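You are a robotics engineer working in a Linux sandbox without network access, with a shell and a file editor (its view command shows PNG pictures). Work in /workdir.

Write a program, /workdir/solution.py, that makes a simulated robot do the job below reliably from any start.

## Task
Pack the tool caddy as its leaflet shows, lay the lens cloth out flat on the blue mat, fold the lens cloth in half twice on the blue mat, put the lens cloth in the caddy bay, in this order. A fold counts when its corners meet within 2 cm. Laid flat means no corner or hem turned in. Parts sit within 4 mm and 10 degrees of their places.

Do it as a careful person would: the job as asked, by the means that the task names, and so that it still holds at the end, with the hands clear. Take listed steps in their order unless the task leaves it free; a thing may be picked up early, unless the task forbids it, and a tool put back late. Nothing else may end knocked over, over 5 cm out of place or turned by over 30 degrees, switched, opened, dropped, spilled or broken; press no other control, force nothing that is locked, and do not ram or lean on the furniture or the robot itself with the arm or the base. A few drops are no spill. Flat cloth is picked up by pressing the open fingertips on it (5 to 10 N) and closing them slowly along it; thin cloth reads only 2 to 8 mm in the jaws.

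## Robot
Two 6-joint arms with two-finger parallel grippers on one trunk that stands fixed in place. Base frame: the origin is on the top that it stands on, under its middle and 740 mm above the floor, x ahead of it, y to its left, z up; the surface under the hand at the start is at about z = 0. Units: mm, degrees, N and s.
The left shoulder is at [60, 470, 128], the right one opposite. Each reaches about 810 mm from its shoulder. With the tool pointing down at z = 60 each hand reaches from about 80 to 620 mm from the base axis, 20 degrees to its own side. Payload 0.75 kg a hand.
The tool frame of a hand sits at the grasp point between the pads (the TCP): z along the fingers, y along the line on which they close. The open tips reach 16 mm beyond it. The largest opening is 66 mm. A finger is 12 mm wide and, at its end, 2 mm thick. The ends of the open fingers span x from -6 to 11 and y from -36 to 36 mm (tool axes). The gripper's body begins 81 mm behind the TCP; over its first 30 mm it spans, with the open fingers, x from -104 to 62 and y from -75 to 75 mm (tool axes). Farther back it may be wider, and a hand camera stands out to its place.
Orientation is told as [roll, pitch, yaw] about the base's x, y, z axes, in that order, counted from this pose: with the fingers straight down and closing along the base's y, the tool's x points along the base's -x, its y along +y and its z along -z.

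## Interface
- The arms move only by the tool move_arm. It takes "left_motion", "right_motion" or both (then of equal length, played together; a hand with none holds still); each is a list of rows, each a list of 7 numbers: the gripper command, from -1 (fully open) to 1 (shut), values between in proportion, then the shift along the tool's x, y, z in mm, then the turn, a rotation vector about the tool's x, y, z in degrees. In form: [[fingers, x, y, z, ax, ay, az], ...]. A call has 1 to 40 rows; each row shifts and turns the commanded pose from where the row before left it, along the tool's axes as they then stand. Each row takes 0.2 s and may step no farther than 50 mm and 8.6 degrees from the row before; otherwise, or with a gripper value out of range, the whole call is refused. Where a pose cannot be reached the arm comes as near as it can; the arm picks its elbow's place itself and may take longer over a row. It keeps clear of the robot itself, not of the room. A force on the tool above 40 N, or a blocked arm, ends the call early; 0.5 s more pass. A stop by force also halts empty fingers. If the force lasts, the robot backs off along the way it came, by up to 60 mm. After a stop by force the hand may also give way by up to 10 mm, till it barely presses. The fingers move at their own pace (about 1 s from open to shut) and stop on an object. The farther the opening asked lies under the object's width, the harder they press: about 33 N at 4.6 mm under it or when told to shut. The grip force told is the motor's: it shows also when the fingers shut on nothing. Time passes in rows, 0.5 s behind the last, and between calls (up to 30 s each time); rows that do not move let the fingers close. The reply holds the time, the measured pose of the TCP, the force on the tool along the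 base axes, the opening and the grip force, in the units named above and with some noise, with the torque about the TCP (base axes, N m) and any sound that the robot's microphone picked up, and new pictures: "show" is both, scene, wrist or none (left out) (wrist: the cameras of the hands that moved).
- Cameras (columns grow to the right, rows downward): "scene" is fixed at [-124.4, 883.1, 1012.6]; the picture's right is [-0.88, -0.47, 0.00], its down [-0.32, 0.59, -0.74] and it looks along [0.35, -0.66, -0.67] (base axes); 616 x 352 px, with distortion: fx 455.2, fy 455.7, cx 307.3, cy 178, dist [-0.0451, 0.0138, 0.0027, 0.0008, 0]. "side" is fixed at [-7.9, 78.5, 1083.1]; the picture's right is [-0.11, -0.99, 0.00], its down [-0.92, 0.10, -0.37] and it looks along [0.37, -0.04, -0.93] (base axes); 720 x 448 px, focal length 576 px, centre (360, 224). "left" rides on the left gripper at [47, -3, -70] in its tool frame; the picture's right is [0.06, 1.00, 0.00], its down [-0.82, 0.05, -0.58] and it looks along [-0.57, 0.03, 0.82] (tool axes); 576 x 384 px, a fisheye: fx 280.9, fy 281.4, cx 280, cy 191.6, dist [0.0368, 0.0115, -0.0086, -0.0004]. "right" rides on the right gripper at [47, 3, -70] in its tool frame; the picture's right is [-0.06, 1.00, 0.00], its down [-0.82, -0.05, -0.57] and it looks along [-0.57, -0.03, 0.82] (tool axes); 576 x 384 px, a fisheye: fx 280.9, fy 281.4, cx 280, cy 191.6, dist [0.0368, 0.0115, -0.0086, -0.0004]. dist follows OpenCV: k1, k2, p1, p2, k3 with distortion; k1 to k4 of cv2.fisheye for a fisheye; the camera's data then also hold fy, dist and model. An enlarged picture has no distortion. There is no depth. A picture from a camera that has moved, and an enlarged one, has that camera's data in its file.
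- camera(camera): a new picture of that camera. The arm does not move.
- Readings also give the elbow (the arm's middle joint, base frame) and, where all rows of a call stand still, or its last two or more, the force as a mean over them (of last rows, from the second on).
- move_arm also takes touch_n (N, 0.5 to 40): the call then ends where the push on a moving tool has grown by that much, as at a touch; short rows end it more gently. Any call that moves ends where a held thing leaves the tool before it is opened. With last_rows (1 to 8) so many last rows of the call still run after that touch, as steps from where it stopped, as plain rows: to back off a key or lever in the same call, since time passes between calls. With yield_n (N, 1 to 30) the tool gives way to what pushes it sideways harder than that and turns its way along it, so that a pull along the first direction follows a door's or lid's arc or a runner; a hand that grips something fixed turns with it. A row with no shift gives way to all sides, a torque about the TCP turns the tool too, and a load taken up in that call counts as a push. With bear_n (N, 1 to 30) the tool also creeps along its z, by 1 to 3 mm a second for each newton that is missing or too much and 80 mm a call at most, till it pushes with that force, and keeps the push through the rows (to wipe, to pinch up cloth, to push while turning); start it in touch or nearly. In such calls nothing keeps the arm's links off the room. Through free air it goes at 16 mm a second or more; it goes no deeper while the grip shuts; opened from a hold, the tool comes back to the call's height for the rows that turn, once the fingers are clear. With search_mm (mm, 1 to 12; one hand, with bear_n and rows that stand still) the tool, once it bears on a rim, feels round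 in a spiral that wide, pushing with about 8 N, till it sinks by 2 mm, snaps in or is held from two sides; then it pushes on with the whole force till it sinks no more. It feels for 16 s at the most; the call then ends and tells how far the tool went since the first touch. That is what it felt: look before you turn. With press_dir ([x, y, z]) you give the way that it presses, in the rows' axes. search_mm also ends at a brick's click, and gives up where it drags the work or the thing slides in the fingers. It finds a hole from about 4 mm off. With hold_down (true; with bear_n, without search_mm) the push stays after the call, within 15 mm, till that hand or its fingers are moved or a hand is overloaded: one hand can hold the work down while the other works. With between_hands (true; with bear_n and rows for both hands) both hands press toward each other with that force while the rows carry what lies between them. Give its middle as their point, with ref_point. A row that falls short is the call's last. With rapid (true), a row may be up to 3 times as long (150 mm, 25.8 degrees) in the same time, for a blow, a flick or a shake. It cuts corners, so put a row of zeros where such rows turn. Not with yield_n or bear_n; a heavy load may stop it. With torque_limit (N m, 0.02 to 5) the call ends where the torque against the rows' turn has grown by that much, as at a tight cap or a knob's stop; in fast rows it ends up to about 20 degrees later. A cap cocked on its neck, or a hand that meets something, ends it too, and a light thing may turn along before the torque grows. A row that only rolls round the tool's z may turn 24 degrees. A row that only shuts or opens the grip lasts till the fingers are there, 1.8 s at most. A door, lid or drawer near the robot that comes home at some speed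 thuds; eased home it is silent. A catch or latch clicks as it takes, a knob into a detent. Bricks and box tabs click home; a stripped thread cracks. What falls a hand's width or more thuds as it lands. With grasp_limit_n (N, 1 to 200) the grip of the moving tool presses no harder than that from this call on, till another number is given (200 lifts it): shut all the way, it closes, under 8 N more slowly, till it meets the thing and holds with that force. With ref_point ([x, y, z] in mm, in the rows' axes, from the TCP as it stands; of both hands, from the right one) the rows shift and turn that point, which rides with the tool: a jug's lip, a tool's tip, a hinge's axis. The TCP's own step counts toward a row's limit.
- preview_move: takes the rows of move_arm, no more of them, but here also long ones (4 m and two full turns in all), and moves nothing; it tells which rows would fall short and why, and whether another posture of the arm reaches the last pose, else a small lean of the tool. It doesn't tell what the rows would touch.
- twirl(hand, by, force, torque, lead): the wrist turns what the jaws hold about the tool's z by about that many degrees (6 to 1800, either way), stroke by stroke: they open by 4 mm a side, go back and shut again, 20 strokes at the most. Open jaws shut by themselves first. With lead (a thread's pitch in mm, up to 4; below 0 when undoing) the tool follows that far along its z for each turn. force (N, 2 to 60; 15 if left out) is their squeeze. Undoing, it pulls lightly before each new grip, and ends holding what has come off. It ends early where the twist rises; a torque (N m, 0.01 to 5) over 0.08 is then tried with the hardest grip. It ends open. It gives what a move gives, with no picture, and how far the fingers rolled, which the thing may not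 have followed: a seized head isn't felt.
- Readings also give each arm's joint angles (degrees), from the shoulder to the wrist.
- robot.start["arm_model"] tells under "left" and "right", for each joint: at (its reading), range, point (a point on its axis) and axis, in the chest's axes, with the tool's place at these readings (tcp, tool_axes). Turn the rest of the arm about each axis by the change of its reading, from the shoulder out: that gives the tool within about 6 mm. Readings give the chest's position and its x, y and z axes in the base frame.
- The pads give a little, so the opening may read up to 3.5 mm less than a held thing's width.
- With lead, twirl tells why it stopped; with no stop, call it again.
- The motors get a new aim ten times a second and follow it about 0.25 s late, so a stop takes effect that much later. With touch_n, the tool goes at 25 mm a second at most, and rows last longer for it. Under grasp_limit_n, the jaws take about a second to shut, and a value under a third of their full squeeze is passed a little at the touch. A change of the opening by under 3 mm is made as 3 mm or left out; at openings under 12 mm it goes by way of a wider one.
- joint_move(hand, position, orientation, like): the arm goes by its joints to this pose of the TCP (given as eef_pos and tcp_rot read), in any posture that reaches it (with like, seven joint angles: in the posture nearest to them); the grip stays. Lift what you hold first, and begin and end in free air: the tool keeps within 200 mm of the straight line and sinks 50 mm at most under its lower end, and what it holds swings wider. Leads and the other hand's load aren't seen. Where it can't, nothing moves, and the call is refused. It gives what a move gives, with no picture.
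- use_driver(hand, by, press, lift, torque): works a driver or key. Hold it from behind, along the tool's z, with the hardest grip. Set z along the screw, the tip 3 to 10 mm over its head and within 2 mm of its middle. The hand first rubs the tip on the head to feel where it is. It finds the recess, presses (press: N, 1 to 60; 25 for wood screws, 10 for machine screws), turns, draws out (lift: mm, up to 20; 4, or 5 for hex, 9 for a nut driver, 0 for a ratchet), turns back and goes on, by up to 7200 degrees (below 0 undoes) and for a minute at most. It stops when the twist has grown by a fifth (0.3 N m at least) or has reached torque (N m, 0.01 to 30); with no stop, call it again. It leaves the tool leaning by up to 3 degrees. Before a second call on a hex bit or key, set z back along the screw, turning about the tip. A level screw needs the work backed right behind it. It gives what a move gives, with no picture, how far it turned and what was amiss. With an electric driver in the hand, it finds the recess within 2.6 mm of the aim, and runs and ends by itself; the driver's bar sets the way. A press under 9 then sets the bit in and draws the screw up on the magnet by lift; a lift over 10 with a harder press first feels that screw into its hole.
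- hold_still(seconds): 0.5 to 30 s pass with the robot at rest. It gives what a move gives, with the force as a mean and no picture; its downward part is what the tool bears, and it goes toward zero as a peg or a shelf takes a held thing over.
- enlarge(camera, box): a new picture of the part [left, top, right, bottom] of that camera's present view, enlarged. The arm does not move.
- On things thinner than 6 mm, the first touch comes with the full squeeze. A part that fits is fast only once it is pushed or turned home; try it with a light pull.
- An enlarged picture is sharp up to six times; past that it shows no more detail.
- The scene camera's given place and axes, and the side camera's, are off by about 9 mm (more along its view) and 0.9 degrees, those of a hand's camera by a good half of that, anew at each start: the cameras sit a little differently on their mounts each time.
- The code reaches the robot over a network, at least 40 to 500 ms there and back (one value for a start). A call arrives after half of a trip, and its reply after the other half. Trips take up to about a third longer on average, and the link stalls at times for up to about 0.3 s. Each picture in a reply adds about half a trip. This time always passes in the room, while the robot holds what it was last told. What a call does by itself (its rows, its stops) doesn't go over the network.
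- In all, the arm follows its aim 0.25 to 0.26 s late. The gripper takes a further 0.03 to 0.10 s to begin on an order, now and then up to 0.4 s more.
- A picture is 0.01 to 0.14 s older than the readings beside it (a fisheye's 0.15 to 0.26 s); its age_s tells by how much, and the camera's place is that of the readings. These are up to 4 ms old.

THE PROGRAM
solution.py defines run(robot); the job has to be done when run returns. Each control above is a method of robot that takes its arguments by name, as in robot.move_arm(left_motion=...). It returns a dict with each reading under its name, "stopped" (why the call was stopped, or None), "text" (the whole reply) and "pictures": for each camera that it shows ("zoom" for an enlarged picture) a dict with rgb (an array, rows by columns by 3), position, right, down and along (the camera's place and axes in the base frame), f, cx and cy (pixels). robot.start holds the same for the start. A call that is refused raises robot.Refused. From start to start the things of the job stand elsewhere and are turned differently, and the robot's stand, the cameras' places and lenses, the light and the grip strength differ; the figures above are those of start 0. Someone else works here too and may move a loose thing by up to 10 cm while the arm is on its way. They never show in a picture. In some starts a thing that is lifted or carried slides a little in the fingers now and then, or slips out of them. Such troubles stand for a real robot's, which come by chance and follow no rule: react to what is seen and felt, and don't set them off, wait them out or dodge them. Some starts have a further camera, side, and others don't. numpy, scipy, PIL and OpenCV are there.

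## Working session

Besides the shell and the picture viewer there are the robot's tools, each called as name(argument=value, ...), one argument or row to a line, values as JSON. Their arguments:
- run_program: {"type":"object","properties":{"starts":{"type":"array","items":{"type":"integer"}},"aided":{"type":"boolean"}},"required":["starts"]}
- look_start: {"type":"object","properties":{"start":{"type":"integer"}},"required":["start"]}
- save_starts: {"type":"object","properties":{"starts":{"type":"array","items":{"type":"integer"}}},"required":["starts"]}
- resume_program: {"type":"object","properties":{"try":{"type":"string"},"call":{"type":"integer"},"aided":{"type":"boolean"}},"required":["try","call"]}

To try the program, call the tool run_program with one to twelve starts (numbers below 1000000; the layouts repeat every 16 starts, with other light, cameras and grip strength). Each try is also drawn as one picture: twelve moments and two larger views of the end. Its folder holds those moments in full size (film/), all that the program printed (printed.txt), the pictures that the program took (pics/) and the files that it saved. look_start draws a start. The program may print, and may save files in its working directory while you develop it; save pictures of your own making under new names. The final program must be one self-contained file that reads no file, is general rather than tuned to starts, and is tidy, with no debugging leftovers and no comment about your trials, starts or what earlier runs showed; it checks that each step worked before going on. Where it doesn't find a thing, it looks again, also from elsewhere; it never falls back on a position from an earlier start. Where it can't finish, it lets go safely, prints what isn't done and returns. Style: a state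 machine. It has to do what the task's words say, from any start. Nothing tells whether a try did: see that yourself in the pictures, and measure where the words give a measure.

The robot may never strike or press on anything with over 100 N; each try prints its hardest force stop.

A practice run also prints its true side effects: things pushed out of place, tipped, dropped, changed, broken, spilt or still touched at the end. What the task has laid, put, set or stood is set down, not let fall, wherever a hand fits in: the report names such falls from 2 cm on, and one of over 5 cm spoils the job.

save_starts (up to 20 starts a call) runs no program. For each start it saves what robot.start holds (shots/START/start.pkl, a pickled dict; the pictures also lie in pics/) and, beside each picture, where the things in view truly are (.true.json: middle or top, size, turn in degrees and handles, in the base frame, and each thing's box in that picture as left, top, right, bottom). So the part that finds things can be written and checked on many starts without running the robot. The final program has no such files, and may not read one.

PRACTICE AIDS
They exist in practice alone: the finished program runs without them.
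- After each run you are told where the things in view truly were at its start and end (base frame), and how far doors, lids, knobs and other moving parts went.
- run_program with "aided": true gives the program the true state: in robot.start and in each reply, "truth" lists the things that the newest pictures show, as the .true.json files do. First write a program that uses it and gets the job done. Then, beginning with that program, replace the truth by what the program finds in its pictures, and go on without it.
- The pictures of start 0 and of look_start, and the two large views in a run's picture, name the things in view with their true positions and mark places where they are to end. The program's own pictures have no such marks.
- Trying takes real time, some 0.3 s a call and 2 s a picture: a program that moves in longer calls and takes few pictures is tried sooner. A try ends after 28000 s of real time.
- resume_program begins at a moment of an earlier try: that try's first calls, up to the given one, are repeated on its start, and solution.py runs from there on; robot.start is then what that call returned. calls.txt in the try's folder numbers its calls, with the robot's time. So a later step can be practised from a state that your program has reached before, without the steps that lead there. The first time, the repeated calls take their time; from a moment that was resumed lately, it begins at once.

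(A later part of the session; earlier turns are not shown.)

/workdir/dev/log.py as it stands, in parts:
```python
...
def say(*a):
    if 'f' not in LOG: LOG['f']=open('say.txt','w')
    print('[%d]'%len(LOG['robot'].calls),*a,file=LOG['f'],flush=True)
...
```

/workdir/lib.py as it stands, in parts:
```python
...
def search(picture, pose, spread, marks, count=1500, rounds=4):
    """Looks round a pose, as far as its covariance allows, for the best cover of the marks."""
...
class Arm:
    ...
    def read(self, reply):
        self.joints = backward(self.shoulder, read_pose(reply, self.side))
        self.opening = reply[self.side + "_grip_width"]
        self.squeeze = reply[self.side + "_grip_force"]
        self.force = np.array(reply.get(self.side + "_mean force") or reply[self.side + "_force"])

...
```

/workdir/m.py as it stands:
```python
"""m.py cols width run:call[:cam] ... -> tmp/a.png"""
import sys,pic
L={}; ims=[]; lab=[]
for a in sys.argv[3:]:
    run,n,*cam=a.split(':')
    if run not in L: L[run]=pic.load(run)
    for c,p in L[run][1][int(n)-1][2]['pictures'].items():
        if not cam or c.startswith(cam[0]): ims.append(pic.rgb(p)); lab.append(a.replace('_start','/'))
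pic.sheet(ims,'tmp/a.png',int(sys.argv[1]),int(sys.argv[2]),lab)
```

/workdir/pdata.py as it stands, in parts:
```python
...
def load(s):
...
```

```bash
cd /workdir && sed -n 1,150p src/g_packing.py; sed -n 300,337p src/g_packing.py
```

```text
# ---------------------------------------------------------------- packing

# The leaflet's steps 2 to 4, each as (kind of part, pocket).
LEAFLET_STEPS = (
    (("black spool", "black spool"), ("red spool", "red spool"), ("tip cleaner", "tip cleaner"),
     ("solder spool", "solder spool")),
    (("flux bottle", "flux bottle"), ("battery", "right battery"), ("battery", "left battery"),
     ("multimeter", "multimeter")),
    (("tip pack", "tip pack"), ("solder pump", "solder pump")),
)
POCKET_DEPTH = FOAM_TOP - POCKET_FLOOR
PADS = frame((3.4, 0, 8))


@dataclass(eq=False)
class Part:
    shape: Shape
    pocket: str
    pose: np.ndarray = None     # None while it is not known where the part is
    score: float = 0.0
    packed: bool = False

    @property
    def body(self):
        return self.shape.hull.placed(self.pose)

    def forget(self):
        self.pose, self.score = None, 0.0

    def seats(self):
        """The poses in the caddy's axes in which the part sits as the leaflet shows."""
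        return [upright(*POCKETS[self.pocket].middle, yaw - 90, POCKET_FLOOR)
                for yaw in np.arange(0, 360, self.shape.period or 20)]


@dataclass
class Grasp:
    in_hand: np.ndarray         # the part's pose in the tool's axes
    width: float
    opening: float = 0.0        # of the fingers as they come down
    seat: np.ndarray = None
    edges: tuple = ()           # as the hand's camera saw them when the fingers had shut

    def tool(self, pose):
        return pose @ inverse(self.in_hand)

    @property
    def shortfall(self):
        """How far above the pocket's floor the part still is when the fingertips reach the foam."""
        corners = grid((TIP_FAR[0], TIP_NEAR[0]), (0,), (TIP[2],))
        return max(0.0, POCKET_DEPTH + 0.8 - apply(inverse(self.in_hand), corners)[:, 2].min())

    def play(self, *spread):
        """Covariance in the part's axes, from its freedom between the pads in the tool's axes."""
        moves = np.array([step_between(self.in_hand, PADS @ step(0.01 * axis) @ inverse(PADS) @ self.in_hand) / 0.01
                          for axis in np.diag(spread)])
        return moves.T @ moves


def grasps(shape, lean):
    """The ways of holding a part from above with the fingers leaning so."""
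    for yaw in np.arange(0, 360, 90 if shape.period else 15):
        width = shape.size[1 if yaw % 180 == 0 else 0]
        if width < WIDEST - 10:
            point = about_z(yaw) @ (7 * np.sin(np.radians(lean)), 0, shape.grip_height)
            yield Grasp(inverse(fingers_at(point, yaw, lean)), width)


class Packing:
    """The states that put the parts into their pockets, one after the other, with the right hand."""

    SURVEY = (((150, -250), 70, -25), ((310, -350), 25, -20), ((330, -540), -15, -20), ((520, -540), -10, -10),
              ((660, -470), 0, 0), ((500, -360), 15, -10), ((560, -330), 40, -10), ((620, -600), -30, 0),
              ((640, -420), -40, 5), ((420, -450), -60, -15), ((420, -260), 80, -15), ((230, -330), -20, -20),
              ((90, -200), 110, -20), ((220, -600), -60, -25))
    SURE, LIKELY = 0.75, 0.6
    TAPS = np.vstack([np.zeros(3), ring(1.4, 0, 5), ring(2.6, 0, 8)])

    def __init__(self, place, then):
        self.place, self.arm, self.then = place, place.right, then
        self.parts = [Part(SHAPES[kind], pocket) for parts in LEAFLET_STEPS for kind, pocket in parts]
        self.part = self.grasp = None
        self.proud = 0.0
        self.bias = np.eye(4)
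        self.spurned = []           # tool poses that did not get a part picked up
        self.cleared = []           # places on the table from which parts were taken
        self.tries = Counter()

    # ------------------------------------------------------------ what is where

    @property
    def loose(self):
        return [part for part in self.parts if not part.packed]

    @property
    def filled(self):
        return [part.pocket for part in self.parts if part.packed]

    def bodies(self, but=None):
        return [part.body for part in self.parts if part.pose is not None and part is not but]

    @property
    def fixed(self):
        return self.place.furniture + [CADDY.placed(self.place.caddy)]

    def confirm(self, picture, part):
        """Checks a loose part against a picture, and forgets its place if it is plainly not there."""
        search = Search(picture, part.shape, self.fixed + self.bodies(part))
        if search.marks(part.pose)[1] < 0.75:
            return False
        found = search.fit(levelled(part.pose), ON_TABLE, reaches=(8, 5, 3, 2, 2))
        if found.score < self.SURE:
            found = max(found, search.near(levelled(part.pose)), key=lambda sighting: sighting.score)
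        score = found.score if found.in_view > 0.4 else 0.0     # else the fit has slid onto another part
        if score > self.LIKELY:
            part.pose, part.score = found.pose, max(part.score, score)
        elif score < 0.35 or part is self.part:
            part.forget()
        return score > self.LIKELY

    def discover(self, picture):
        """Looks in a picture for the parts whose place is not sure."""
        low, high = (-40, self.place.right_edge), (770, self.place.right_edge + 570)
        known_twins = {part.shape: [twin.body for twin in self.loose if twin.shape is part.shape and twin.score > self.SURE]
                       for part in self.loose if part.score < self.SURE}
        sightings = [(found, shape) for shape, twins in known_twins.items()
                     for found in Search(picture, shape, self.fixed + twins).anywhere(low, high)
                     if found.score > self.LIKELY and found.in_view > 0.7]
        for found, shape in sorted(sightings, key=lambda entry: -entry[0].score):
            middle = apply(found.pose, [shape.middle])
            rivals = [part for part in self.loose if part.pose is not None and part.body.distance(middle)[0] < 6]
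            part = min((part for part in self.loose if part.shape is shape), key=lambda part: (part not in rivals, part.score))
            if all(other.score < found.score for other in rivals + [part]):
                for other in rivals:
                    other.forget()
                part.pose, part.score = found.pose, found.score

    def observe(self, picture):
        """Brings the loose parts up to date. Tells whether the one in work was seen in its place."""
        seen = [part for part in self.loose if part.pose is not None and self.confirm(picture, part)]
        self.discover(picture)
        return self.part in seen

    def see_caddy(self, picture, pose):
        """Fits the caddy, with the part in work at a pose, and notes how far off the tool was reckoned."""
        solids = self.bodies(self.part) + [self.part.shape.hull.placed(pose)]
        fit = self.place.locator.caddy(picture, self.filled, solids, least=25)
        self.bias = picture.tool @ inverse(self.arm.pose)

    def survey(self):
        self.attempt("survey", 8, "a part for the caddy cannot be found")
        self.part = None
        self.arm.set_opening(WIDEST)
        for (x, y), yaw, ahead in self.SURVEY:
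            self.observe(self.place.view(self.arm, gaze((x, y, 0), 330, yaw, ahead)))
            if all(part.score > self.SURE for part in self.loose):
                break
        return self.choose if all(part.pose is not None for part in self.loose) else self.survey

    def start_afresh(self):
        for part in self.loose:
            part.forget()
        return self.survey

    def choose(self):
        if not self.loose:
            return self.then
        if any(part.pose is None for part in self.loose):
            return self.survey
        self.part = self.loose[0]
        self.attempt(self.part.pocket, 8, f"the {self.part.pocket} could not be packed")
        self.grasp = self.plan()
        if self.grasp is None:
            raise Failed(f"there is no way to pick up the {self.part.pocket}")
        return self.approach

    def approach(self):
        """Looks at the part from close above."""
        tool = self.grasp.tool(self.part.pose)
        self.arm.set_opening(max(self.grasp.opening, 50))
        self.place.travel(self.arm, self.viewpoint(), look=True)
        if not self.observe(self.place.look(self.arm)) or any(part.pose is None for part in self.loose):
            return self.choose if self.tries[self.part.pocket] % 3 else self.start_afresh
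        self.grasp = self.plan()
        if self.grasp is None or np.linalg.norm(step_between(tool, self.grasp.tool(self.part.pose))) > 25:
            return self.choose
```

```bash
cd /workdir && cat runs/04[6-9]_start*/say.txt | grep -v why | awk '/\] carry /{name=$3" "$4} /\] feel /{name=$3" "$4; want=1} want&&/held in_hand/{for(i=1;i<=NF;i++) if($i=="open") print name, $(i+1); want=0}' | sed 's/ t=[0-9]*//' | python3 -c "
import sys,collections,numpy as np
D=collections.defaultdict(list)
for l in sys.stdin:
    *n,o=l.split(); D[' '.join(n)].append(float(o))
for k,v in D.items(): print(k,len(v),np.percentile(v,[0,5,25,50,75,95,100]).round(1))
"
```

```text
black spool 49 [29.9 30.2 30.2 30.4 30.4 30.7 30.8]
red spool 48 [30.  30.2 30.3 30.4 30.6 30.7 30.8]
tip cleaner 48 [36.  36.  36.2 36.3 36.3 36.5 36.6]
solder spool 49 [38.4 38.5 38.6 38.8 38.8 39.  39.2]
flux bottle 48 [25.8 25.9 26.2 26.3 26.4 26.5 26.6]
right battery 48 [24.8 24.8 24.8 24.9 25.  25.1 25.2]
left battery 48 [16.  24.8 24.8 24.9 25.  25.1 25.2]
multimeter 47 [49.  49.  49.1 49.2 49.3 49.4 49.6]
tip pack 46 [22.7 22.8 22.9 26.7 26.9 27.1 27.1]
solder pump 45 [19.8 19.8 19.9 19.9 20.  20.1 20.3]
```

```bash
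cd /workdir && grep -v why runs/049_start106/say.txt | awk '/>> fold_once/ && !f {f=1} f' | cut -c1-260 | head -32; sed -n '284,290p' runs/049_start106/calls.txt | cut -c1-200
```

```text
[279] >> fold_once
[279]   plan 0 [('r', 1, -4), ('l', -1, 32)]
[282]     lead r 239,-27,47 o36.7 F1,0,-1 l 449,-37,53 o37.1 F-4,5,-2 | 231,213,17 469,194,9 461,-45,3 222,-33,3 open 0.98 top 17
[282]     fitted [ 0.5 -0.5] G28 aside -12
[282]     fitted [ 2.  -0.6] G28 aside 12
[285]     press r F-4,-11,11 off [2.1 1.5 0.9] tilt [0.4 0.1] l F-7,11,6 off [ 0.4 -3.   1.1] tilt [ 0.5 -0.5]
[286]   call move_arm stopped: stopped in row 7 (left hand): the arm was blocked (hand on something outside); the command
[286]     swept r o8.5 l o8.5
[287]   call move_arm stopped: OUT OF REACH
[287]     swept r o3.7 l o3.4
[289]     lead r 240,-5,40 o1.7 F0,3,-1 l 451,-20,27 o0.0 F0,0,1 | 371,131,12 509,-42,9 342,-176,45 228,-5,35 open 0.80 top 56
[289]     pinch r at 238,-8,2 G28 o1.7 l at 453,-17,2 G28 o0.0
[290]     lead l 450,-37,48 o37.1 F-3,6,-3 | 371,131,12 509,-42,9 342,-176,45 228,-5,35 open 0.80 top 56
[290]     fitted [0. 0.] G28 aside 12
[293]     press l F-7,12,8 off [ 1.4 -3.9  0.9] tilt [ 0.5 -0.5]
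[294]     swept l o0.0
[295]     lead l 451,-17,19 o0.0 F4,-7,0 | 371,132,12 511,-24,9 356,-178,36 228,-5,36 open 0.79 top 57
[295]     pinch l at 453,-17,2 G28 o0.0
[296]     lead l 451,-34,50 o37.1 F2,-2,-1 | 371,132,12 511,-24,9 356,-178,36 229,-5,37 open 0.79 top 58
[296]     fitted [0. 0.] G28 aside 12
[299]     press l F-3,7,6 off [-0.2 -1.8  0.8] tilt [ 0.8 -0.6]
[300]     swept l o2.4
[301]     lead l 451,-17,17 o2.0 F4,-8,0 | 371,132,12 508,-20,17 382,-169,16 229,-5,37 open 0.73 top 58
[301]     pinch l at 453,-17,2 G28 o2.0
[303]   call move_arm stopped: OUT OF REACH
[303]     lead r 238,-61,63 o1.7 F-1,-4,1 l 453,-65,62 o1.7 F7,-9,0 | 367,14,16 493,-61,20 396,-172,1 226,-62,58 open 0.40 top 72
[306]   call move_arm stopped: OUT OF REACH
[306]     lead r 237,-49,56 o1.7 F-2,-5,1 l 450,-59,48 o1.7 F6,-9,-2 | 367,14,16 481,-52,3 396,-172,1 225,-50,51 open 0.40 top 65
[309]   call move_arm stopped: OUT OF REACH
[309]     lead r 237,-35,50 o3.4 F-2,-6,1 l 448,-50,40 o1.7 F6,-8,-2 | 368,14,16 481,-52,3 396,-172,1 223,-54,3 open 0.42 top 53
[312]   plan 0 [('r', -1, 0)]
[315]     lead r 241,26,51 o12.2 F-1,-2,-1 | 368,14,16 492,-64,3 396,-172,1 223,-54,3 open 0.44 top 40
284 891.8 s move_arm
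285 893.5 s move_arm
286 895.8 s move_arm
287 897.5 s move_arm
288 903.0 s joint_move
289 904.9 s move_arm
290 907.1 s move_arm
```

```bash
cd /workdir && python3 m.py 3 1500 049_start106:281 049_start106:284 049_start106:285 049_start106:286 049_start106:287 049_start106:288 049_start106:289
```

```text
(no output)
```

View /workdir/tmp/a.png

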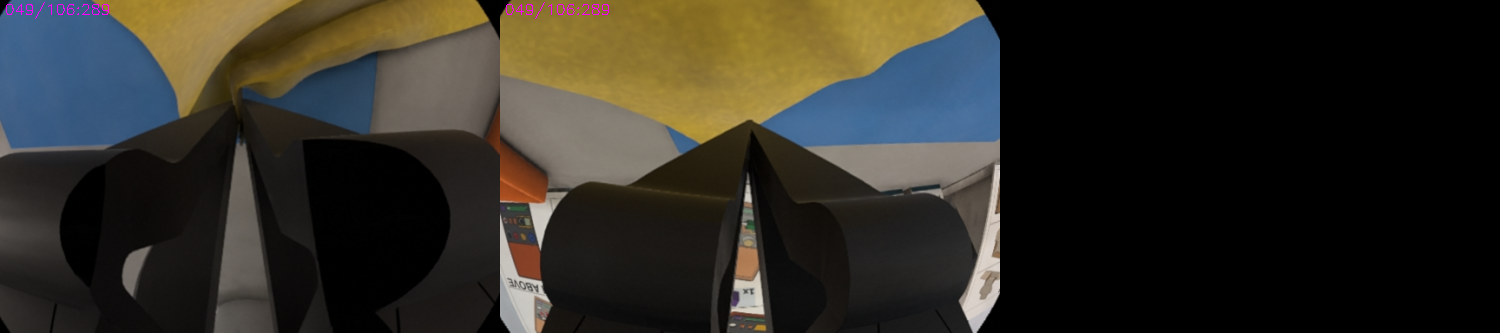

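```bash
cd /workdir && grep -n "joint_move" -B32 -A22 src/c_robot.py | sed -n 1,130p; grep -c joint_move runs/04[6-9]_start*/calls.txt | grep -v ':0'
```

```text
259-        return self.stretch(pose) < FULL_STRETCH and self.reaches(pose)
260-
261-    def foot_gap(self, pose, opening):
262-        """About how much nearer to its own foot the arm would still let the hand come."""
263-        balls = apply(pose, np.array([(0, 20 + opening / 2, -32), (0, -20 - opening / 2, -32), (-10, 0, -180)]))
264-        offsets = balls - level([self.shoulder] * 3, 0) - np.minimum(balls[:, 2:], 45) * UP
265-        return (np.linalg.norm(offsets, axis=1) - (138, 138, 212)).min()
266-
267-    def eased(self, pose):
268-        """The pose, leaning outward or inward about the fingertips as far as it takes to reach it."""
269-        tip = apply(pose, TIP)
270-        axis = np.cross(unit((tip - self.shoulder) * (1, 1, 0)), UP)
271-        leaning = (frame(tip, turn(axis * angle) @ pose[:3, :3]) @ frame(-TIP)
272-                   for angle in sorted(span(44, 2), key=abs))
273-        return next(filter(self.at_ease, leaning), pose)
274-
275-    def twist(self, pose):
276-        return self.calibration.joints(self.side, pose)[5]
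277-
278-    def set_opening(self, width):
279-        self.grip = float(np.clip(1 - 2 * width / WIDEST, -1, 1))
280-
281-    def lose_aim(self):
282-        """After a stop, the arm's command is only known to be near where the arm is."""
283-        self.aim, self.lost = self.joints.copy(), True
284-
285-    def reset_aim(self):
286-        """Gives the arm a known command again."""
287-        aim = self.joints + self.friction.lead(self.joints, 0)
288-        pose = forward(self.shoulder, aim)
289-        angles = Rotation.from_matrix(pose[:3, :3] @ POINTING_DOWN).as_euler("xyz", degrees=True)
290-        try:
291:            reply = self.robot.joint_move(hand=self.side, position=pose[:3, 3].tolist(), orientation=angles.tolist())
292-        except self.robot.Refused:
293-            return
294-        self.read(reply)
295-        self.aim, self.lost = aim, bool(reply["stopped"])
296-
297-    def _polar(self, pose):
298-        """Bearing, radius, height, lean and twist of a pose, as seen from the shoulder."""
299-        offset = pose[:3, 3] - self.shoulder
300-        hand = about_z(-heading(offset)) @ pose[:3, :3]
301-        axis = np.cross(-UP, hand[:, 2])
302-        lean = unit(axis) * np.degrees(np.arctan2(np.linalg.norm(axis), -hand[2, 2]))
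303-        twist = yaw_of(POINTING_DOWN @ turn(-lean) @ hand)
304-        twist += 360 * round((self.twist(pose) - twist) / 360)
305-        return np.r_[heading(offset), np.hypot(*offset[:2]), offset[2], lean, twist]
306-
307-    def line(self, start, end, pace, swing=False, count=None):
308-        """Poses from start to end, pace apart: straight, or swinging round the shoulder."""
309-        a, b = self._polar(start), self._polar(end)
310-        length = max(np.linalg.norm(end[:3, 3] - start[:3, 3]), swing * abs(b[0] - a[0]) * 5)
311-        turning = np.linalg.norm(b[3:] - a[3:]) + abs(b[0] - a[0]) * swing
312-        poses = []
313-        for share in np.linspace(0, 1, (count or int(max(length / pace, turning / 7)) + 1) + 1)[1:]:
runs/046_start68/calls.txt:7
runs/046_start69/calls.txt:9
runs/046_start70/calls.txt:7
runs/046_start71/calls.txt:13
runs/046_start72/calls.txt:7
runs/046_start73/calls.txt:7
runs/046_start74/calls.txt:8
runs/046_start75/calls.txt:5
runs/046_start76/calls.txt:6
runs/046_start77/calls.txt:10
runs/046_start78/calls.txt:6
runs/046_start79/calls.txt:6
runs/047_start80/calls.txt:3
runs/047_start81/calls.txt:5
runs/047_start82/calls.txt:6
runs/047_start83/calls.txt:5
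runs/047_start84/calls.txt:6
runs/047_start85/calls.txt:6
runs/047_start86/calls.txt:6
runs/047_start87/calls.txt:9
runs/047_start88/calls.txt:3
runs/047_start89/calls.txt:4
runs/047_start90/calls.txt:3
runs/047_start91/calls.txt:6
runs/048_start101/calls.txt:4
runs/048_start102/calls.txt:6
runs/048_start103/calls.txt:10
runs/048_start116/calls.txt:6
runs/048_start92/calls.txt:3
runs/048_start93/calls.txt:4
runs/048_start94/calls.txt:2
runs/048_start95/calls.txt:4
runs/048_start96/calls.txt:9
runs/048_start97/calls.txt:5
runs/048_start98/calls.txt:4
runs/048_start99/calls.txt:3
runs/049_start104/calls.txt:7
runs/049_start105/calls.txt:3
runs/049_start106/calls.txt:14
runs/049_start107/calls.txt:15
runs/049_start108/calls.txt:8
runs/049_start109/calls.txt:3
runs/049_start110/calls.txt:3
runs/049_start111/calls.txt:3
runs/049_start112/calls.txt:5
runs/049_start113/calls.txt:8
runs/049_start114/calls.txt:6
runs/049_start115/calls.txt:3
```

```bash
cd /workdir && sed -n 335,450p src/c_robot.py; python3 - <<'E'
import glob,pic,numpy as np
for run in sorted(glob.glob('runs/04[89]_start*')):
    calls=pic.load(run)[1]; out=[]
    for i,c in enumerate(calls):
        if c[0]=='joint_move' and c[2] is not None:
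            dt=c[2]['time_s']-calls[i-1][2]['time_s']
            if dt>3.2:
                h=c[1]['hand']; out.append((i+1,h[0],round(dt,1),np.round(c[1]['position']).astype(int).tolist(),np.round(calls[i-1][2][h+'_joint angles']).astype(int).tolist(),np.round(c[2][h+'_joint angles']).astype(int).tolist(),c[2]['stopped']))
    if out: print(run[5:],*out,sep='\n   ')
E
```

```text
        return [pose for a, b in zip(corners, corners[1:]) for pose in self.line(a, b, pace, swing)]

    @property
    def stiffness(self):
        """Force in N with which the tool presses for each mm that it is sent into the table."""
        return min(5.0, 3.5e5 / np.sum((self.pose[:2, 3] - self.shoulder[:2]) ** 2))

    def aims(self, poses, relax=True):
        """Joint commands that lead the arm along the poses; relaxed, it ends without any lead."""
        anchor, ways, aims = self.joints.copy(), np.zeros(6), []
        for pose in poses:
            joints = np.clip(self.calibration.joints(self.side, pose), JOINT_LOW - 2, JOINT_HIGH + 2)
            turning = np.abs(joints - anchor) > 0.04
            ways = np.where(turning, np.sign(joints - anchor), ways)
            anchor = np.where(turning, joints, anchor)
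            aims.append(joints + self.friction.lead(joints, ways))
        self.wanted = joints, ways
        return aims + [aims[-1]] * 2 + [joints + self.friction.lead(joints, 0 if relax else ways)]

    def rows(self, start, end, count):
        poses = [forward(self.shoulder, joints) for joints in np.linspace(start, end, count + 1)]
        return np.array([step_between(a, b) for a, b in zip(poses, poses[1:])])

    def picture(self, reply):
        tool = self.pose
        return Picture(reply["pictures"][self.side], self.side, self.joints, self.opening, tool,
                       tool @ self.calibration.camera_in_tool(self.side))


class Body:
    """Both arms, and the calls that move them."""

    def __init__(self, robot):
        self.robot = robot
        self.calibration = Calibration(robot.start)
        self.left, self.right = (Arm(robot, self.calibration, side) for side in ("left", "right"))
        self.reply = robot.start

    def play(self, aims, look=False, grips=None, **options):
        """Plays joint commands, a list for each arm, together. Tells whether they ran through."""
        rows = {arm: [] for arm in aims}
        last = {arm: arm.aim for arm in aims}
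        for index in range(max(map(len, aims.values()))):
            goal = {arm: path[min(index, len(path) - 1)] for arm, path in aims.items()}
            for count in itertools.count(1):
                pieces = {arm: arm.rows(last[arm], goal[arm], count) for arm in aims}
                if all((np.linalg.norm(piece.reshape(-1, 2, 3), axis=2) < (45.0, 8.0)).all() for piece in pieces.values()):
                    break
            for arm in aims:
                if grips and arm in grips:
                    arm.grip = float(grips[arm][min(index, len(grips[arm]) - 1)])
                rows[arm] += [[arm.grip] + row for row in pieces[arm].round(5).tolist()]
            last = goal
        total = len(next(iter(rows.values())))
        for first in range(0, total, 40):
            call = {arm.side + "_motion": rows[arm][first:first + 40] for arm in aims}
            if look and first + 40 >= total:
                call["show"] = "wrist"
            self.take(self.robot.move_arm(**call, **options))
            if self.reply["stopped"] or "out of reach" in self.reply["text"]:
                for arm in aims:
                    arm.lose_aim()
                return False
        for arm in aims:
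            arm.aim = last[arm]
        return True

    def take(self, reply):
        self.reply = reply
        self.left.read(reply)
        self.right.read(reply)

    def follow(self, paths, look=False, free=True, **options):
        """Leads each arm along its poses. In free air, the outcome teaches it its friction."""
        for arm in paths:
            if free and arm.lost:
                arm.reset_aim()
        done = self.play({arm: arm.aims(poses, free) for arm, poses in paths.items()}, look, **options)
        for arm in paths:
            if done and free and not arm.lost:
                arm.friction.learn(arm.wanted[0], arm.joints, arm.wanted[1])
        return done

    def move(self, arm, *poses, pace=25.0, swing=False, **options):
        return self.follow({arm: arm.through(poses, pace, swing)}, **options)

    def settle(self, arm, pose, across=0.5, along=1.0, angle=0.4, tries=6):
        """Corrects the tool's pose in small moves until it is as close as asked."""
        for _ in range(tries + 1):
            shift = pose[:3, 3] - arm.pose[:3, 3]
            twist = np.linalg.norm(step_between(arm.pose, pose)[3:])
            if np.hypot(*shift[:2]) < across and abs(shift[2]) < along and twist < angle:
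                return True
            if not self.move(arm, pose, pace=8):
                break
        return False

    def wait(self, arm, rows=1, **options):
        return self.play({arm: [arm.aim] * rows}, **options)

    def grip(self, arms, width, rows=3, **options):
        """Moves the fingers evenly to a width, and gives them the time to get there."""
        starts = {arm: arm.grip for arm in arms}
        for arm in arms:
            arm.set_opening(width)
        grips = {arm: np.linspace(starts[arm], arm.grip, rows + 1)[1:] for arm in arms}
        return self.play({arm: [arm.aim] * (rows + 2) for arm in arms}, grips=grips, **options)

    def look(self, arm):
        """A picture from the arm's camera, with the arm at rest."""
        while arm.side not in self.reply.get("pictures", ()) or self.reply is self.robot.start:
            self.wait(arm, look=True)
        picture = arm.picture(self.reply)
        self.reply = {**self.reply, "pictures": {name: data for name, data in self.reply["pictures"].items()
                                                 if name != arm.side}}
        return picture
049_start106
   (288, 'l', 5.5, [449, -36, 48], [62, 57, 0, 43, -35, 68, 67], [62, 56, 0, 44, 145, -68, -113], None)
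```

```bash
cd /workdir && grep -v why runs/048_start97/say.txt | awk '/>> check_first_fold/ && !f {f=1} f' | cut -c1-230 | head -50
```

```text
[280] >> check_first_fold
[281]   overview area 0.523 in view 1.00 | true 441,89,5 205,58,3 196,58,14 431,85,8 open 0.51 top 21
[281]     miss 1,-6,0 at 421,66,-3 lower 316,75 98.7
[281] << check_first_fold shape 322,15 5.7 [246.5 121.2] t=898 cpu=0.3
[281] >> fold_twice
[281]   plan 0 [('l', -1, -20), ('r', 1, -20)]
[284]     lead l 433,60,53 o34.1 F-3,3,-2 r 443,-17,51 o36.7 F3,2,1 | 441,89,5 205,58,3 196,58,14 431,85,8 open 0.51 top 21
[284]     fitted [-2.5  0.3] G25 aside 26
[284]     fitted [-0.8 -2.1] G28 aside -14
[287]     press l F-6,6,6 off [ 3.  -3.4  1.5] tilt [0.3 0.6] r F-9,-10,9 off [4.3 2.  2.5] tilt [-0.5  0.4]
[289]     lead l 402,55,19 o2.4 F0,-3,-1 r 420,-20,20 o2.6 F-2,1,0 | 399,87,20 205,58,3 203,50,14 403,73,38 open 0.44 top 38
[289]     pinch l at 414,58,2 G25 o2.4 r at 422,-22,2 G28 o2.6
[290]     lead l 396,55,41 o2.4 F0,-3,-2 r 399,-22,39 o2.6 F6,7,0 | 392,87,42 205,58,3 202,50,14 396,73,61 open 0.41 top 61
[290]     lifts clear True
[292]     lead l 221,40,18 o2.4 F0,-1,0 r 225,-38,20 o2.6 F1,3,-1 | 218,72,20 205,58,3 198,57,5 222,58,38 open 0.22 top 38
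[293]     lead l 206,40,48 o28.3 F0,2,-1 r 208,-41,50 o27.6 F2,3,1 | 212,73,15 205,58,3 198,57,4 175,61,1 open 0.27 top 34
[294]   plan 0 [('l', 1, 0)]
[297]     lead l 237,43,53 o12.2 F0,-1,0 | 212,73,15 205,58,3 198,57,4 175,61,1 open 0.27 top 34
[300]     press l F-4,6,5 off [ 1.2 -1.  -1.3] tilt [-0.  -0.3]
[302]     lead l 209,41,51 o65.8 F1,-4,-1 | 193,75,14 205,58,2 198,57,3 173,61,1 open 0.29 top 34
[302]     stroke layers 4 end 187,37,2 | 193,75,14 205,58,2 198,57,3 173,61,1
[303] << fold_twice  t=971 cpu=1.7
[303] >> check_second_fold
[304]   overview area 0.284 in view 1.00 | true 193,75,14 205,58,2 198,57,3 173,61,1 open 0.29 top 34
[304]     miss -21,-10,0 at 226,-36,0 lower 198,3 -174.3
[304] << check_second_fold shape 243,5 1.7 [128.  133.9] t=975 cpu=0.2
[304] >> stow
[304]   plan 0 [('r', -1, 0)]
[307]     lead r 305,5,49 o24.5 F-1,-2,-1 | 193,75,14 205,58,2 198,57,3 173,61,1 open 0.29 top 34
[307]     fitted [-1.5 -0. ] G16 aside 0
[310]     press r F-3,-5,13 off [1.6 0.  2.8] tilt [ 0.1 -0.3]
[312]     lead r 281,6,17 o2.2 F2,4,0 | 186,76,12 204,58,1 192,57,1 166,61,1 open 0.26 top 35
[312]     pinch r at 290,6,2 G16 o2.2
[313]     lead r 483,-234,19 o2.2 F0,0,0 | 554,-129,20 542,-154,8 536,-141,8 541,-111,10 open 0.28 top 37
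[315] << stow  t=1014 cpu=0.3
[315] >> check_bay
[316]   overview area 0.284 in view 1.00 | true 554,-129,21 542,-154,8 536,-141,8 541,-111,9 open 0.28 top 34
[318] << check_bay  t=1027 cpu=0.2
```

```bash
cd /workdir && cat > tmp/f2c.py <<'E'
import sys,glob,re,numpy as np
def C(line):
    m=re.search(r'(-?\d+,-?\d+,-?\d+ ){4}open',line)
    return m and np.array([list(map(int,p.split(','))) for p in m[0].split()[:4]])
V=lambda t:np.array(list(map(int,t.split(','))))
for d in sorted(glob.glob('runs/'+sys.argv[1]+'*')):
    L=[l for l in open(d+'/say.txt') if 'why' not in l]
    ii=[i for i,l in enumerate(L) if '>> fold_once' in l]
    jj=[i for i,l in enumerate(L) if 'lifts clear True' in l]
    if not ii or not jj: continue
    i=ii[-1]; c=C([l for l in L[:i] if 'overview' in l][-1]); k=np.argsort(c[:,0]); n,f=k[:2],k[2:]; order=[n[c[n,1].argmax()],f[c[f,1].argmax()],f[c[f,1].argmin()],n[c[n,1].argmin()]]
    j=jj[-1]; i=max(i for i,l in enumerate(L[:j]) if '>> fold_twice' in l)
    S=L[i:]; S=S[:next((j for j,l in enumerate(S) if '<< fold_tw' in l),len(S))]
    leads=[l for l in S if 'lead l' in l and ' r ' in l]
    tip=lambda l:V(re.search(r'lead l (\S+)',l)[1])
    a=V(re.search(r'l at (\S+)',[l for l in S if ' pinch ' in l and 'l at' in l][-1])[1])
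    before=C(leads[0])[order]; up=leads[-3]; land=leads[-2]; rel=leads[-1]; end=C([l for l in S if C(l) is not None][-1])[order]
    f=lambda v:'%d,%d,%d'%tuple(v)
    rel_=lambda l,k:(C(l)[order][k]-tip(l))*(-1,1,1)
    fin=lambda c,k:(c[k]-end[0]*(1,1,0))*(-1,1,1)
    print(d[-2:],re.search(r"\('l', (.*?)\)",''.join(S))[1].replace(' ',''),'o'+re.search(r'lead l \S+ o(\S+)',up)[1],
      'depth in/out',before[2,0]-a[0],before[1,0]-a[0],'| up',f(rel_(up,2)),f(rel_(up,1)),'| c0,c3 moved',before[0,0]-end[0,0],before[3,0]-end[3,0],'| tip',f((tip(land)-end[0]*(1,1,0))*(-1,1,1)),
      '| rel',f(fin(C(rel)[order],2)),f(fin(C(rel)[order],1)),'| end',f(fin(end,2)),f(fin(end,1)),'c3',f(fin(end,3)))
E
python3 tmp/f2c.py '04[678]'
```

```text
68 -1,-12 o2.7 depth in/out 18 27 | up -2,4,15 0,16,-1 | c0,c3 moved 0 -1 | tip -10,-29,17 | rel 21,-8,5 -3,-15,20 | end 20,-6,3 4,-11,19 c3 7,-9,5
69 -1,-20 o8.6 depth in/out 16 26 | up 15,-19,24 -1,-1,4 | c0,c3 moved 1 0 | tip -19,-13,17 | rel 5,-8,12 -10,-19,17 | end 1,-4,14 -9,-12,9 c3 4,-5,13
70 -1,-24 o2.6 depth in/out 21 27 | up 0,27,18 -2,5,7 | c0,c3 moved 0 13 | tip -16,-20,18 | rel 14,8,12 4,-22,18 | end 14,12,7 11,-12,10 c3 7,-5,7
71 -1,-16 o1.8 depth in/out 17 25 | up 1,32,12 -1,1,9 | c0,c3 moved 1 2 | tip -21,-19,16 | rel -23,12,30 -32,-23,30 | end 30,15,2 24,-18,15 c3 6,1,5
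72 -1,-32 o1.9 depth in/out 20 24 | up 0,33,2 -1,12,2 | c0,c3 moved 1 0 | tip -10,-23,20 | rel 17,9,6 6,-15,11 | end 16,10,4 6,-9,11 c3 6,-6,8
74 -1,-20 o2.6 depth in/out 20 26 | up -1,21,9 0,15,-1 | c0,c3 moved 1 1 | tip -20,-15,18 | rel 3,6,7 -14,-9,20 | end 3,7,5 -3,-2,21 c3 -4,-7,4
75 -1,-20 o2.4 depth in/out 15 26 | up 11,33,8 0,6,-3 | c0,c3 moved 0 1 | tip -11,-27,18 | rel 12,9,3 -10,-22,16 | end 11,10,4 3,-20,21 c3 12,-6,5
76 -1,-8 o2.2 depth in/out 16 26 | up -3,5,16 -2,20,9 | c0,c3 moved 0 -2 | tip -17,-18,18 | rel 31,-8,5 13,5,13 | end 33,-8,5 25,2,5 c3 2,-2,5
77 -1,-8 o2.2 depth in/out 29 21 | up -4,18,4 -2,-4,7 | c0,c3 moved 1 7 | tip -25,-12,17 | rel 12,5,16 -2,-22,14 | end 17,7,15 -4,-12,16 c3 -14,8,4
78 -1,-28 o2.7 depth in/out -1 24 | up 11,-8,4 0,17,-2 | c0,c3 moved 0 -1 | tip -16,-12,18 | rel -4,-24,5 -13,6,23 | end -10,-25,5 -3,6,25 c3 6,-4,5
79 -1,-12 o1.7 depth in/out 22 26 | up -6,20,6 -1,5,5 | c0,c3 moved 1 2 | tip -12,-20,17 | rel 13,12,9 6,-12,8 | end 13,12,9 5,-3,9 c3 7,0,4
80 -1,-16 o4.0 depth in/out 22 25 | up -10,25,10 -9,25,-1 | c0,c3 moved 1 2 | tip -16,-35,19 | rel 8,-7,18 -4,-9,20 | end 13,-5,12 5,-5,15 c3 4,-10,4
81 -1,-20 o2.2 depth in/out 28 34 | up -6,34,16 -8,18,-5 | c0,c3 moved 1 5 | tip -23,-34,14 | rel 3,2,11 -13,-14,23 | end 3,2,7 -3,-8,22 c3 -2,-9,5
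82 -1,-32 o8.1 depth in/out 27 28 | up 3,15,9 -1,2,5 | c0,c3 moved -2 6 | tip -21,-35,18 | rel 6,-16,24 -4,-43,12 | end 8,-9,13 -8,-41,5 c3 1,-8,8
83 -1,-16 o2.1 depth in/out 26 19 | up -8,25,7 -2,22,4 | c0,c3 moved -3 -9 | tip -15,-23,17 | rel -14,4,34 -4,0,15 | end 45,3,7 1,6,12 c3 -9,8,6
84 -1,-16 o2.0 depth in/out 23 25 | up -3,24,24 -4,19,20 | c0,c3 moved -1 5 | tip -20,-40,17 | rel 11,-9,8 7,-18,12 | end 10,-9,8 5,-15,11 c3 5,-10,5
85 -1,-12 o2.5 depth in/out 22 19 | up -2,20,12 -3,12,15 | c0,c3 moved 0 15 | tip -24,-31,18 | rel 0,-7,21 -9,-11,16 | end 8,-6,16 -10,-9,15 c3 1,3,11
86 -1,-28 o2.5 depth in/out 14 16 | up 4,35,20 0,23,-1 | c0,c3 moved 0 4 | tip -20,-42,18 | rel 12,-7,12 -10,-25,25 | end 11,-7,10 -7,-26,25 c3 -5,-6,5
87 -1,-16 o3.8 depth in/out 20 26 | up 0,10,11 -8,17,-4 | c0,c3 moved 1 11 | tip -20,-36,16 | rel 14,-11,10 -5,-23,21 | end 14,-8,3 6,-20,17 c3 12,-10,3
88 -1,-24 o2.7 depth in/out 28 33 | up -11,31,6 -2,13,-3 | c0,c3 moved -1 4 | tip -21,-40,18 | rel 12,-6,16 -3,-24,22 | end 9,-2,6 11,-17,22 c3 -6,-4,7
90 -1,-24 o1.8 depth in/out 23 24 | up -5,27,19 0,10,5 | c0,c3 moved 1 17 | tip -19,-33,18 | rel 15,-15,18 -6,-22,13 | end 14,-15,17 -8,-21,13 c3 13,-15,10
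91 -1,-24 o2.9 depth in/out 24 30 | up -4,17,26 -7,22,18 | c0,c3 moved 1 1 | tip -25,-29,17 | rel 1,11,9 -3,8,13 | end 1,11,8 -6,12,11 c3 -8,-2,7
01 -1,-4 o2.7 depth in/out 24 21 | up 1,22,20 -7,22,-2 | c0,c3 moved 0 11 | tip -27,-16,16 | rel 1,17,7 -17,10,23 | end 2,19,6 -10,13,20 c3 11,5,10
02 -1,-28 o2.0 depth in/out 29 26 | up -1,25,23 -3,21,13 | c0,c3 moved 1 6 | tip -27,-21,18 | rel 11,4,2 -4,0,11 | end 10,4,3 -7,2,9 c3 1,0,4
03 -1,-8 o2.7 depth in/out 21 30 | up -1,24,22 0,7,-2 | c0,c3 moved 1 6 | tip -25,-27,15 | rel 4,0,11 -17,-25,22 | end 4,0,10 8,-16,18 c3 2,-4,6
16 -1,-28 o3.7 depth in/out 23 24 | up -5,17,8 -7,18,-9 | c0,c3 moved 0 2 | tip -25,-24,18 | rel 10,-15,16 -15,-7,29 | end 18,-9,4 -5,-1,22 c3 1,-7,5
92 -1,-16 o3.2 depth in/out 25 23 | up -8,20,8 -8,19,0 | c0,c3 moved -1 3 | tip -25,-27,16 | rel 2,-1,20 -8,-12,21 | end 8,1,15 0,-8,17 c3 3,0,7
93 -1,-28 o2.9 depth in/out 25 27 | up -2,25,19 -1,7,-2 | c0,c3 moved 0 4 | tip -30,-32,18 | rel -11,-7,23 -24,-26,28 | end -18,-2,10 -3,-25,26 c3 -4,-9,4
95 -1,-16 o2.4 depth in/out 24 21 | up -6,20,21 -11,27,15 | c0,c3 moved 1 -2 | tip -24,-12,18 | rel 20,15,8 7,22,18 | end 21,15,3 13,22,14 c3 -7,19,6
96 -1,-20 o2.2 depth in/out 20 27 | up 9,28,9 -3,23,-3 | c0,c3 moved 0 8 | tip -27,-20,17 | rel -5,14,9 -22,2,20 | end -7,14,9 -10,2,21 c3 16,6,3
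97 -1,-20 o2.4 depth in/out 17 27 | up 0,18,20 4,32,1 | c0,c3 moved 0 -2 | tip -16,-18,18 | rel 30,3,1 -7,15,15 | end 32,3,1 12,17,14 c3 7,-1,3
98 -1,-20 o3.1 depth in/out 26 18 | up -6,21,6 -5,23,-2 | c0,c3 moved 0 7 | tip -27,-20,16 | rel -4,3,22 -21,2,22 | end 3,6,13 -13,5,20 c3 -7,1,6
99 -1,-8 o1.7 depth in/out 25 19 | up -11,24,7 -3,25,8 | c0,c3 moved 1 4 | tip -26,-17,16 | rel 0,10,15 -8,4,11 | end 8,11,9 -11,5,11 c3 -1,3,3
```

```bash
cd /workdir && cat > tmp/f2d.py <<'E'
exec(open('tmp/f2c.py').read().split("    f=lambda v")[0].replace("for d in","R=[]\nfor d in")+'''
    sh=re.search(r'\[ *([\d.]+) +([\d.]+) *\]',[l for l in L[:i] if '<< check_first_fold' in l][-1])
    t=tip(land); li=np.linalg.norm((before[2]-before[3])[:2]); lo=np.linalg.norm((before[1]-before[0])[:2])
    U=C(up)[order]-tip(up)
    R.append([int(d[-2:]),t[0]-end[2,0],t[0]-end[1,0],li,lo,float(sh[1]),before[2,0]-a[0],before[1,0]-a[0],before[2,2],before[1,2],U[2,2],U[1,2],np.linalg.norm(U[2]),np.linalg.norm(U[1]),end[2,2],end[1,2],int(re.search(r"\('l', -?1, (.*?)\)",''.join(S))[1]),float(re.search(r'lead l \S+ o(\S+)',up)[1]),before[2,1]-a[1],before[1,1]-a[1]])
''')
R=np.array(R); N='id in out li lo shape din dout zin zout uzin uzout uin uout ezin ezout lean o yin yout'.split()
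np.set_printoptions(linewidth=200,suppress=True,precision=0)
print(N); print(R[np.argsort(R[:,1])].round().astype(int))
K=np.corrcoef(R.T)
for k in (1,2): print(N[k],' '.join('%s %.2f'%(N[j],K[k,j]) for j in range(1,len(N))))
E
python3 tmp/f2d.py '04[678]'; grep -n "^CLOTH\|^LAYER" src/*.py
```

```text
['id', 'in', 'out', 'li', 'lo', 'shape', 'din', 'dout', 'zin', 'zout', 'uzin', 'uzout', 'uin', 'uout', 'ezin', 'ezout', 'lean', 'o', 'yin', 'yout']
[[ 78   6  13 227 244 250  -1  24  17   3   4  -2  14  17   5  25 -28   3  -8  19]
 [ 93  12  27 209 222 210  25  27  25   3  19  -2  31   7  10  26 -28   3  23   4]
 [ 96  20  17 242 241 246  20  27  11   3   9  -3  31  23   9  21 -20   2  32  22]
 [ 69  20  10 239 240 247  16  26  11   4  24   4  34   4  14   9 -20   9 -37  18]
 [ 75  22  14 234 234 226  15  26   7   3   8  -3  36   7   4  21 -20   2  34   7]
 [ 74  23  17 229 239 245  20  26   5   3   9  -1  23  15   5  21 -20   3  24  18]
 [ 79  25  17 238 237 244  22  26  14   4   6   5  22   7   9   9 -12   2  23  15]
 [ 81  26  20 226 239 232  28  34  12   3  16  -5  38  20   7  22 -20   2  28  18]
 [ 72  26  16 238 235 248  20  24  11   3   2   2  33  12   4  11 -32   2  31  20]
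 [ 91  26  19 227 242 235  24  30   9   5  26  18  31  29   8  11 -24   3  30  25]
 [ 82  29  13 228 237 240  27  28  11  12   9   5  18   5  13   5 -32   8  31  13]
 [  3  29  33 221 236 237  21  30  20   3  22  -2  33   7  10  18  -8   3  22   3]
 [  1  29  17 243 240 247  24  21  13   3  20  -2  30  23   6  20  -4   3  25  21]
 [ 80  29  21 237 238 245  22  25  14   3  10  -1  29  27  12  15 -16   4  30  30]
 [ 70  30  27 227 238 251  21  27  10   5  18   7  32   9   7  10 -24   3  28  13]
 [ 84  30  25 235 239 239  23  25  16   6  24  20  34  28   8  11 -16   2  32  26]
 [ 68  30  14 236 239 244  18  27  14   3  15  -1  16  16   3  19 -12   3  20  12]
 [ 98  30  14 235 241 245  26  18   7   3   6  -2  23  24  13  20 -20   3  26  24]
 [ 88  30  32 223 241 232  28  33  13   3   6  -3  33  13   6  22 -24   3  23  11]
 [ 86  31  13 215 227 236  14  16  18   3  20  -1  41  23  10  25 -28   2  33  21]
 [ 85  32  14 230 241 247  22  19   3   3  12  15  23  19  16  15 -12   2  36  27]
 [ 92  33  25 240 239 245  25  23  11   4   8   0  23  21  15  17 -16   3  27  23]
 [ 90  33  11 235 239 248  23  24   5   3  19   5  33  11  17  13 -24   2  35  20]
 [ 87  34  26 236 240 245  20  26  17   3  11  -4  15  19   3  17 -16   4  29  23]
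 [ 99  34  15 240 238 247  25  19  11   3   7   8  27  26   9  11  -8   2  24  23]
 [  2  37  20 235 236 239  29  26  13  10  23  13  34  25   3   9 -28   2  29  26]
 [ 77  42  21 207 220 228  29  21   3   6   4   7  19   8  15  16  -8   2  18  -3]
 [ 16  43  20 237 240 244  23  24  12   3   8  -9  19  21   4  22 -28   4  25  21]
 [ 95  45  37 237 238 248  24  21  12   9  21  15  30  33   3  14 -16   2  22  25]
 [ 97  48  28 237 238 246  17  27   8   5  20   1  27  32   1  14 -20   2  27  31]
 [ 76  50  42 236 242 248  16  26   5   8  16   9  17  22   5   5  -8   2  11  22]
 [ 71  51  45 237 240 239  17  25  14   4  12   9  34   9   2  15 -16   2  26  13]
 [ 83  60  16 242 239 248  26  19  11   3   7   4  27  22   7  12 -16   2  29  22]]
in in 1.00 out 0.46 li 0.26 lo 0.06 shape 0.25 din 0.31 dout -0.28 zin -0.32 zout 0.28 uzin 0.03 uzout 0.28 uin -0.08 uout 0.33 ezin -0.22 ezout -0.39 lean 0.32 o -0.22 yin 0.25 yout 0.21
out in 0.46 out 1.00 li -0.08 lo 0.04 shape -0.13 din 0.06 dout 0.28 zin 0.18 zout 0.25 uzin 0.20 uzout 0.19 uin 0.05 uout 0.10 ezin -0.40 ezout -0.11 lean 0.25 o -0.26 yin 0.07 yout -0.10
src/h_outline.py:5:CLOTH, LAYER = 240.0, 2.0/workdir/tmp/f2d.py:2: SyntaxWarning: invalid escape sequence '\['
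  sh=re.search(r'\[ *([\d.]+) +([\d.]+) *\]',[l for l in L[:i] if '<< check_first_fold' in l][-1])
```

```bash
cd /workdir && cat > tmp/stub2.py <<'E'
import sys,re,numpy as np,cv2,pic,glob
T=[]
for s in sys.argv[3:]:
    run=glob.glob('runs/04[678]_start'+s)[0][5:]; txt=[l for l in open(f'runs/{run}/say.txt') if 'why' not in l]
    i=max(k for k,l in enumerate(txt) if 'lifts clear True' in l)
    n=int(re.match(r'\[(\d+)\]',txt[i]).group(1))+int(sys.argv[1])
    calls=pic.load(run)[1]
    while sys.argv[2] not in calls[n-1][2].get('pictures',{}): n+=1
    r=calls[n-1][2]; im=pic.rgb(r['pictures'][sys.argv[2]])[20:330,90:470].copy()
    im=np.clip(im*1.3,0,255).astype(np.uint8); cv2.putText(im,f'{s}:{n}',(2,12),0,.45,(255,0,255)); T.append(im)
T+=[T[0]*0]*(-len(T)%4); cv2.imwrite('tmp/a.png',np.vstack([np.hstack(T[i:i+4]) for i in range(0,len(T),4)])[...,::-1])
E
PYTHONPATH=.:$PYTHONPATH python3 tmp/stub2.py 2 left 95 97 76 71 101 92 98 99 93 96 75 74
```

```text
(no output)
```

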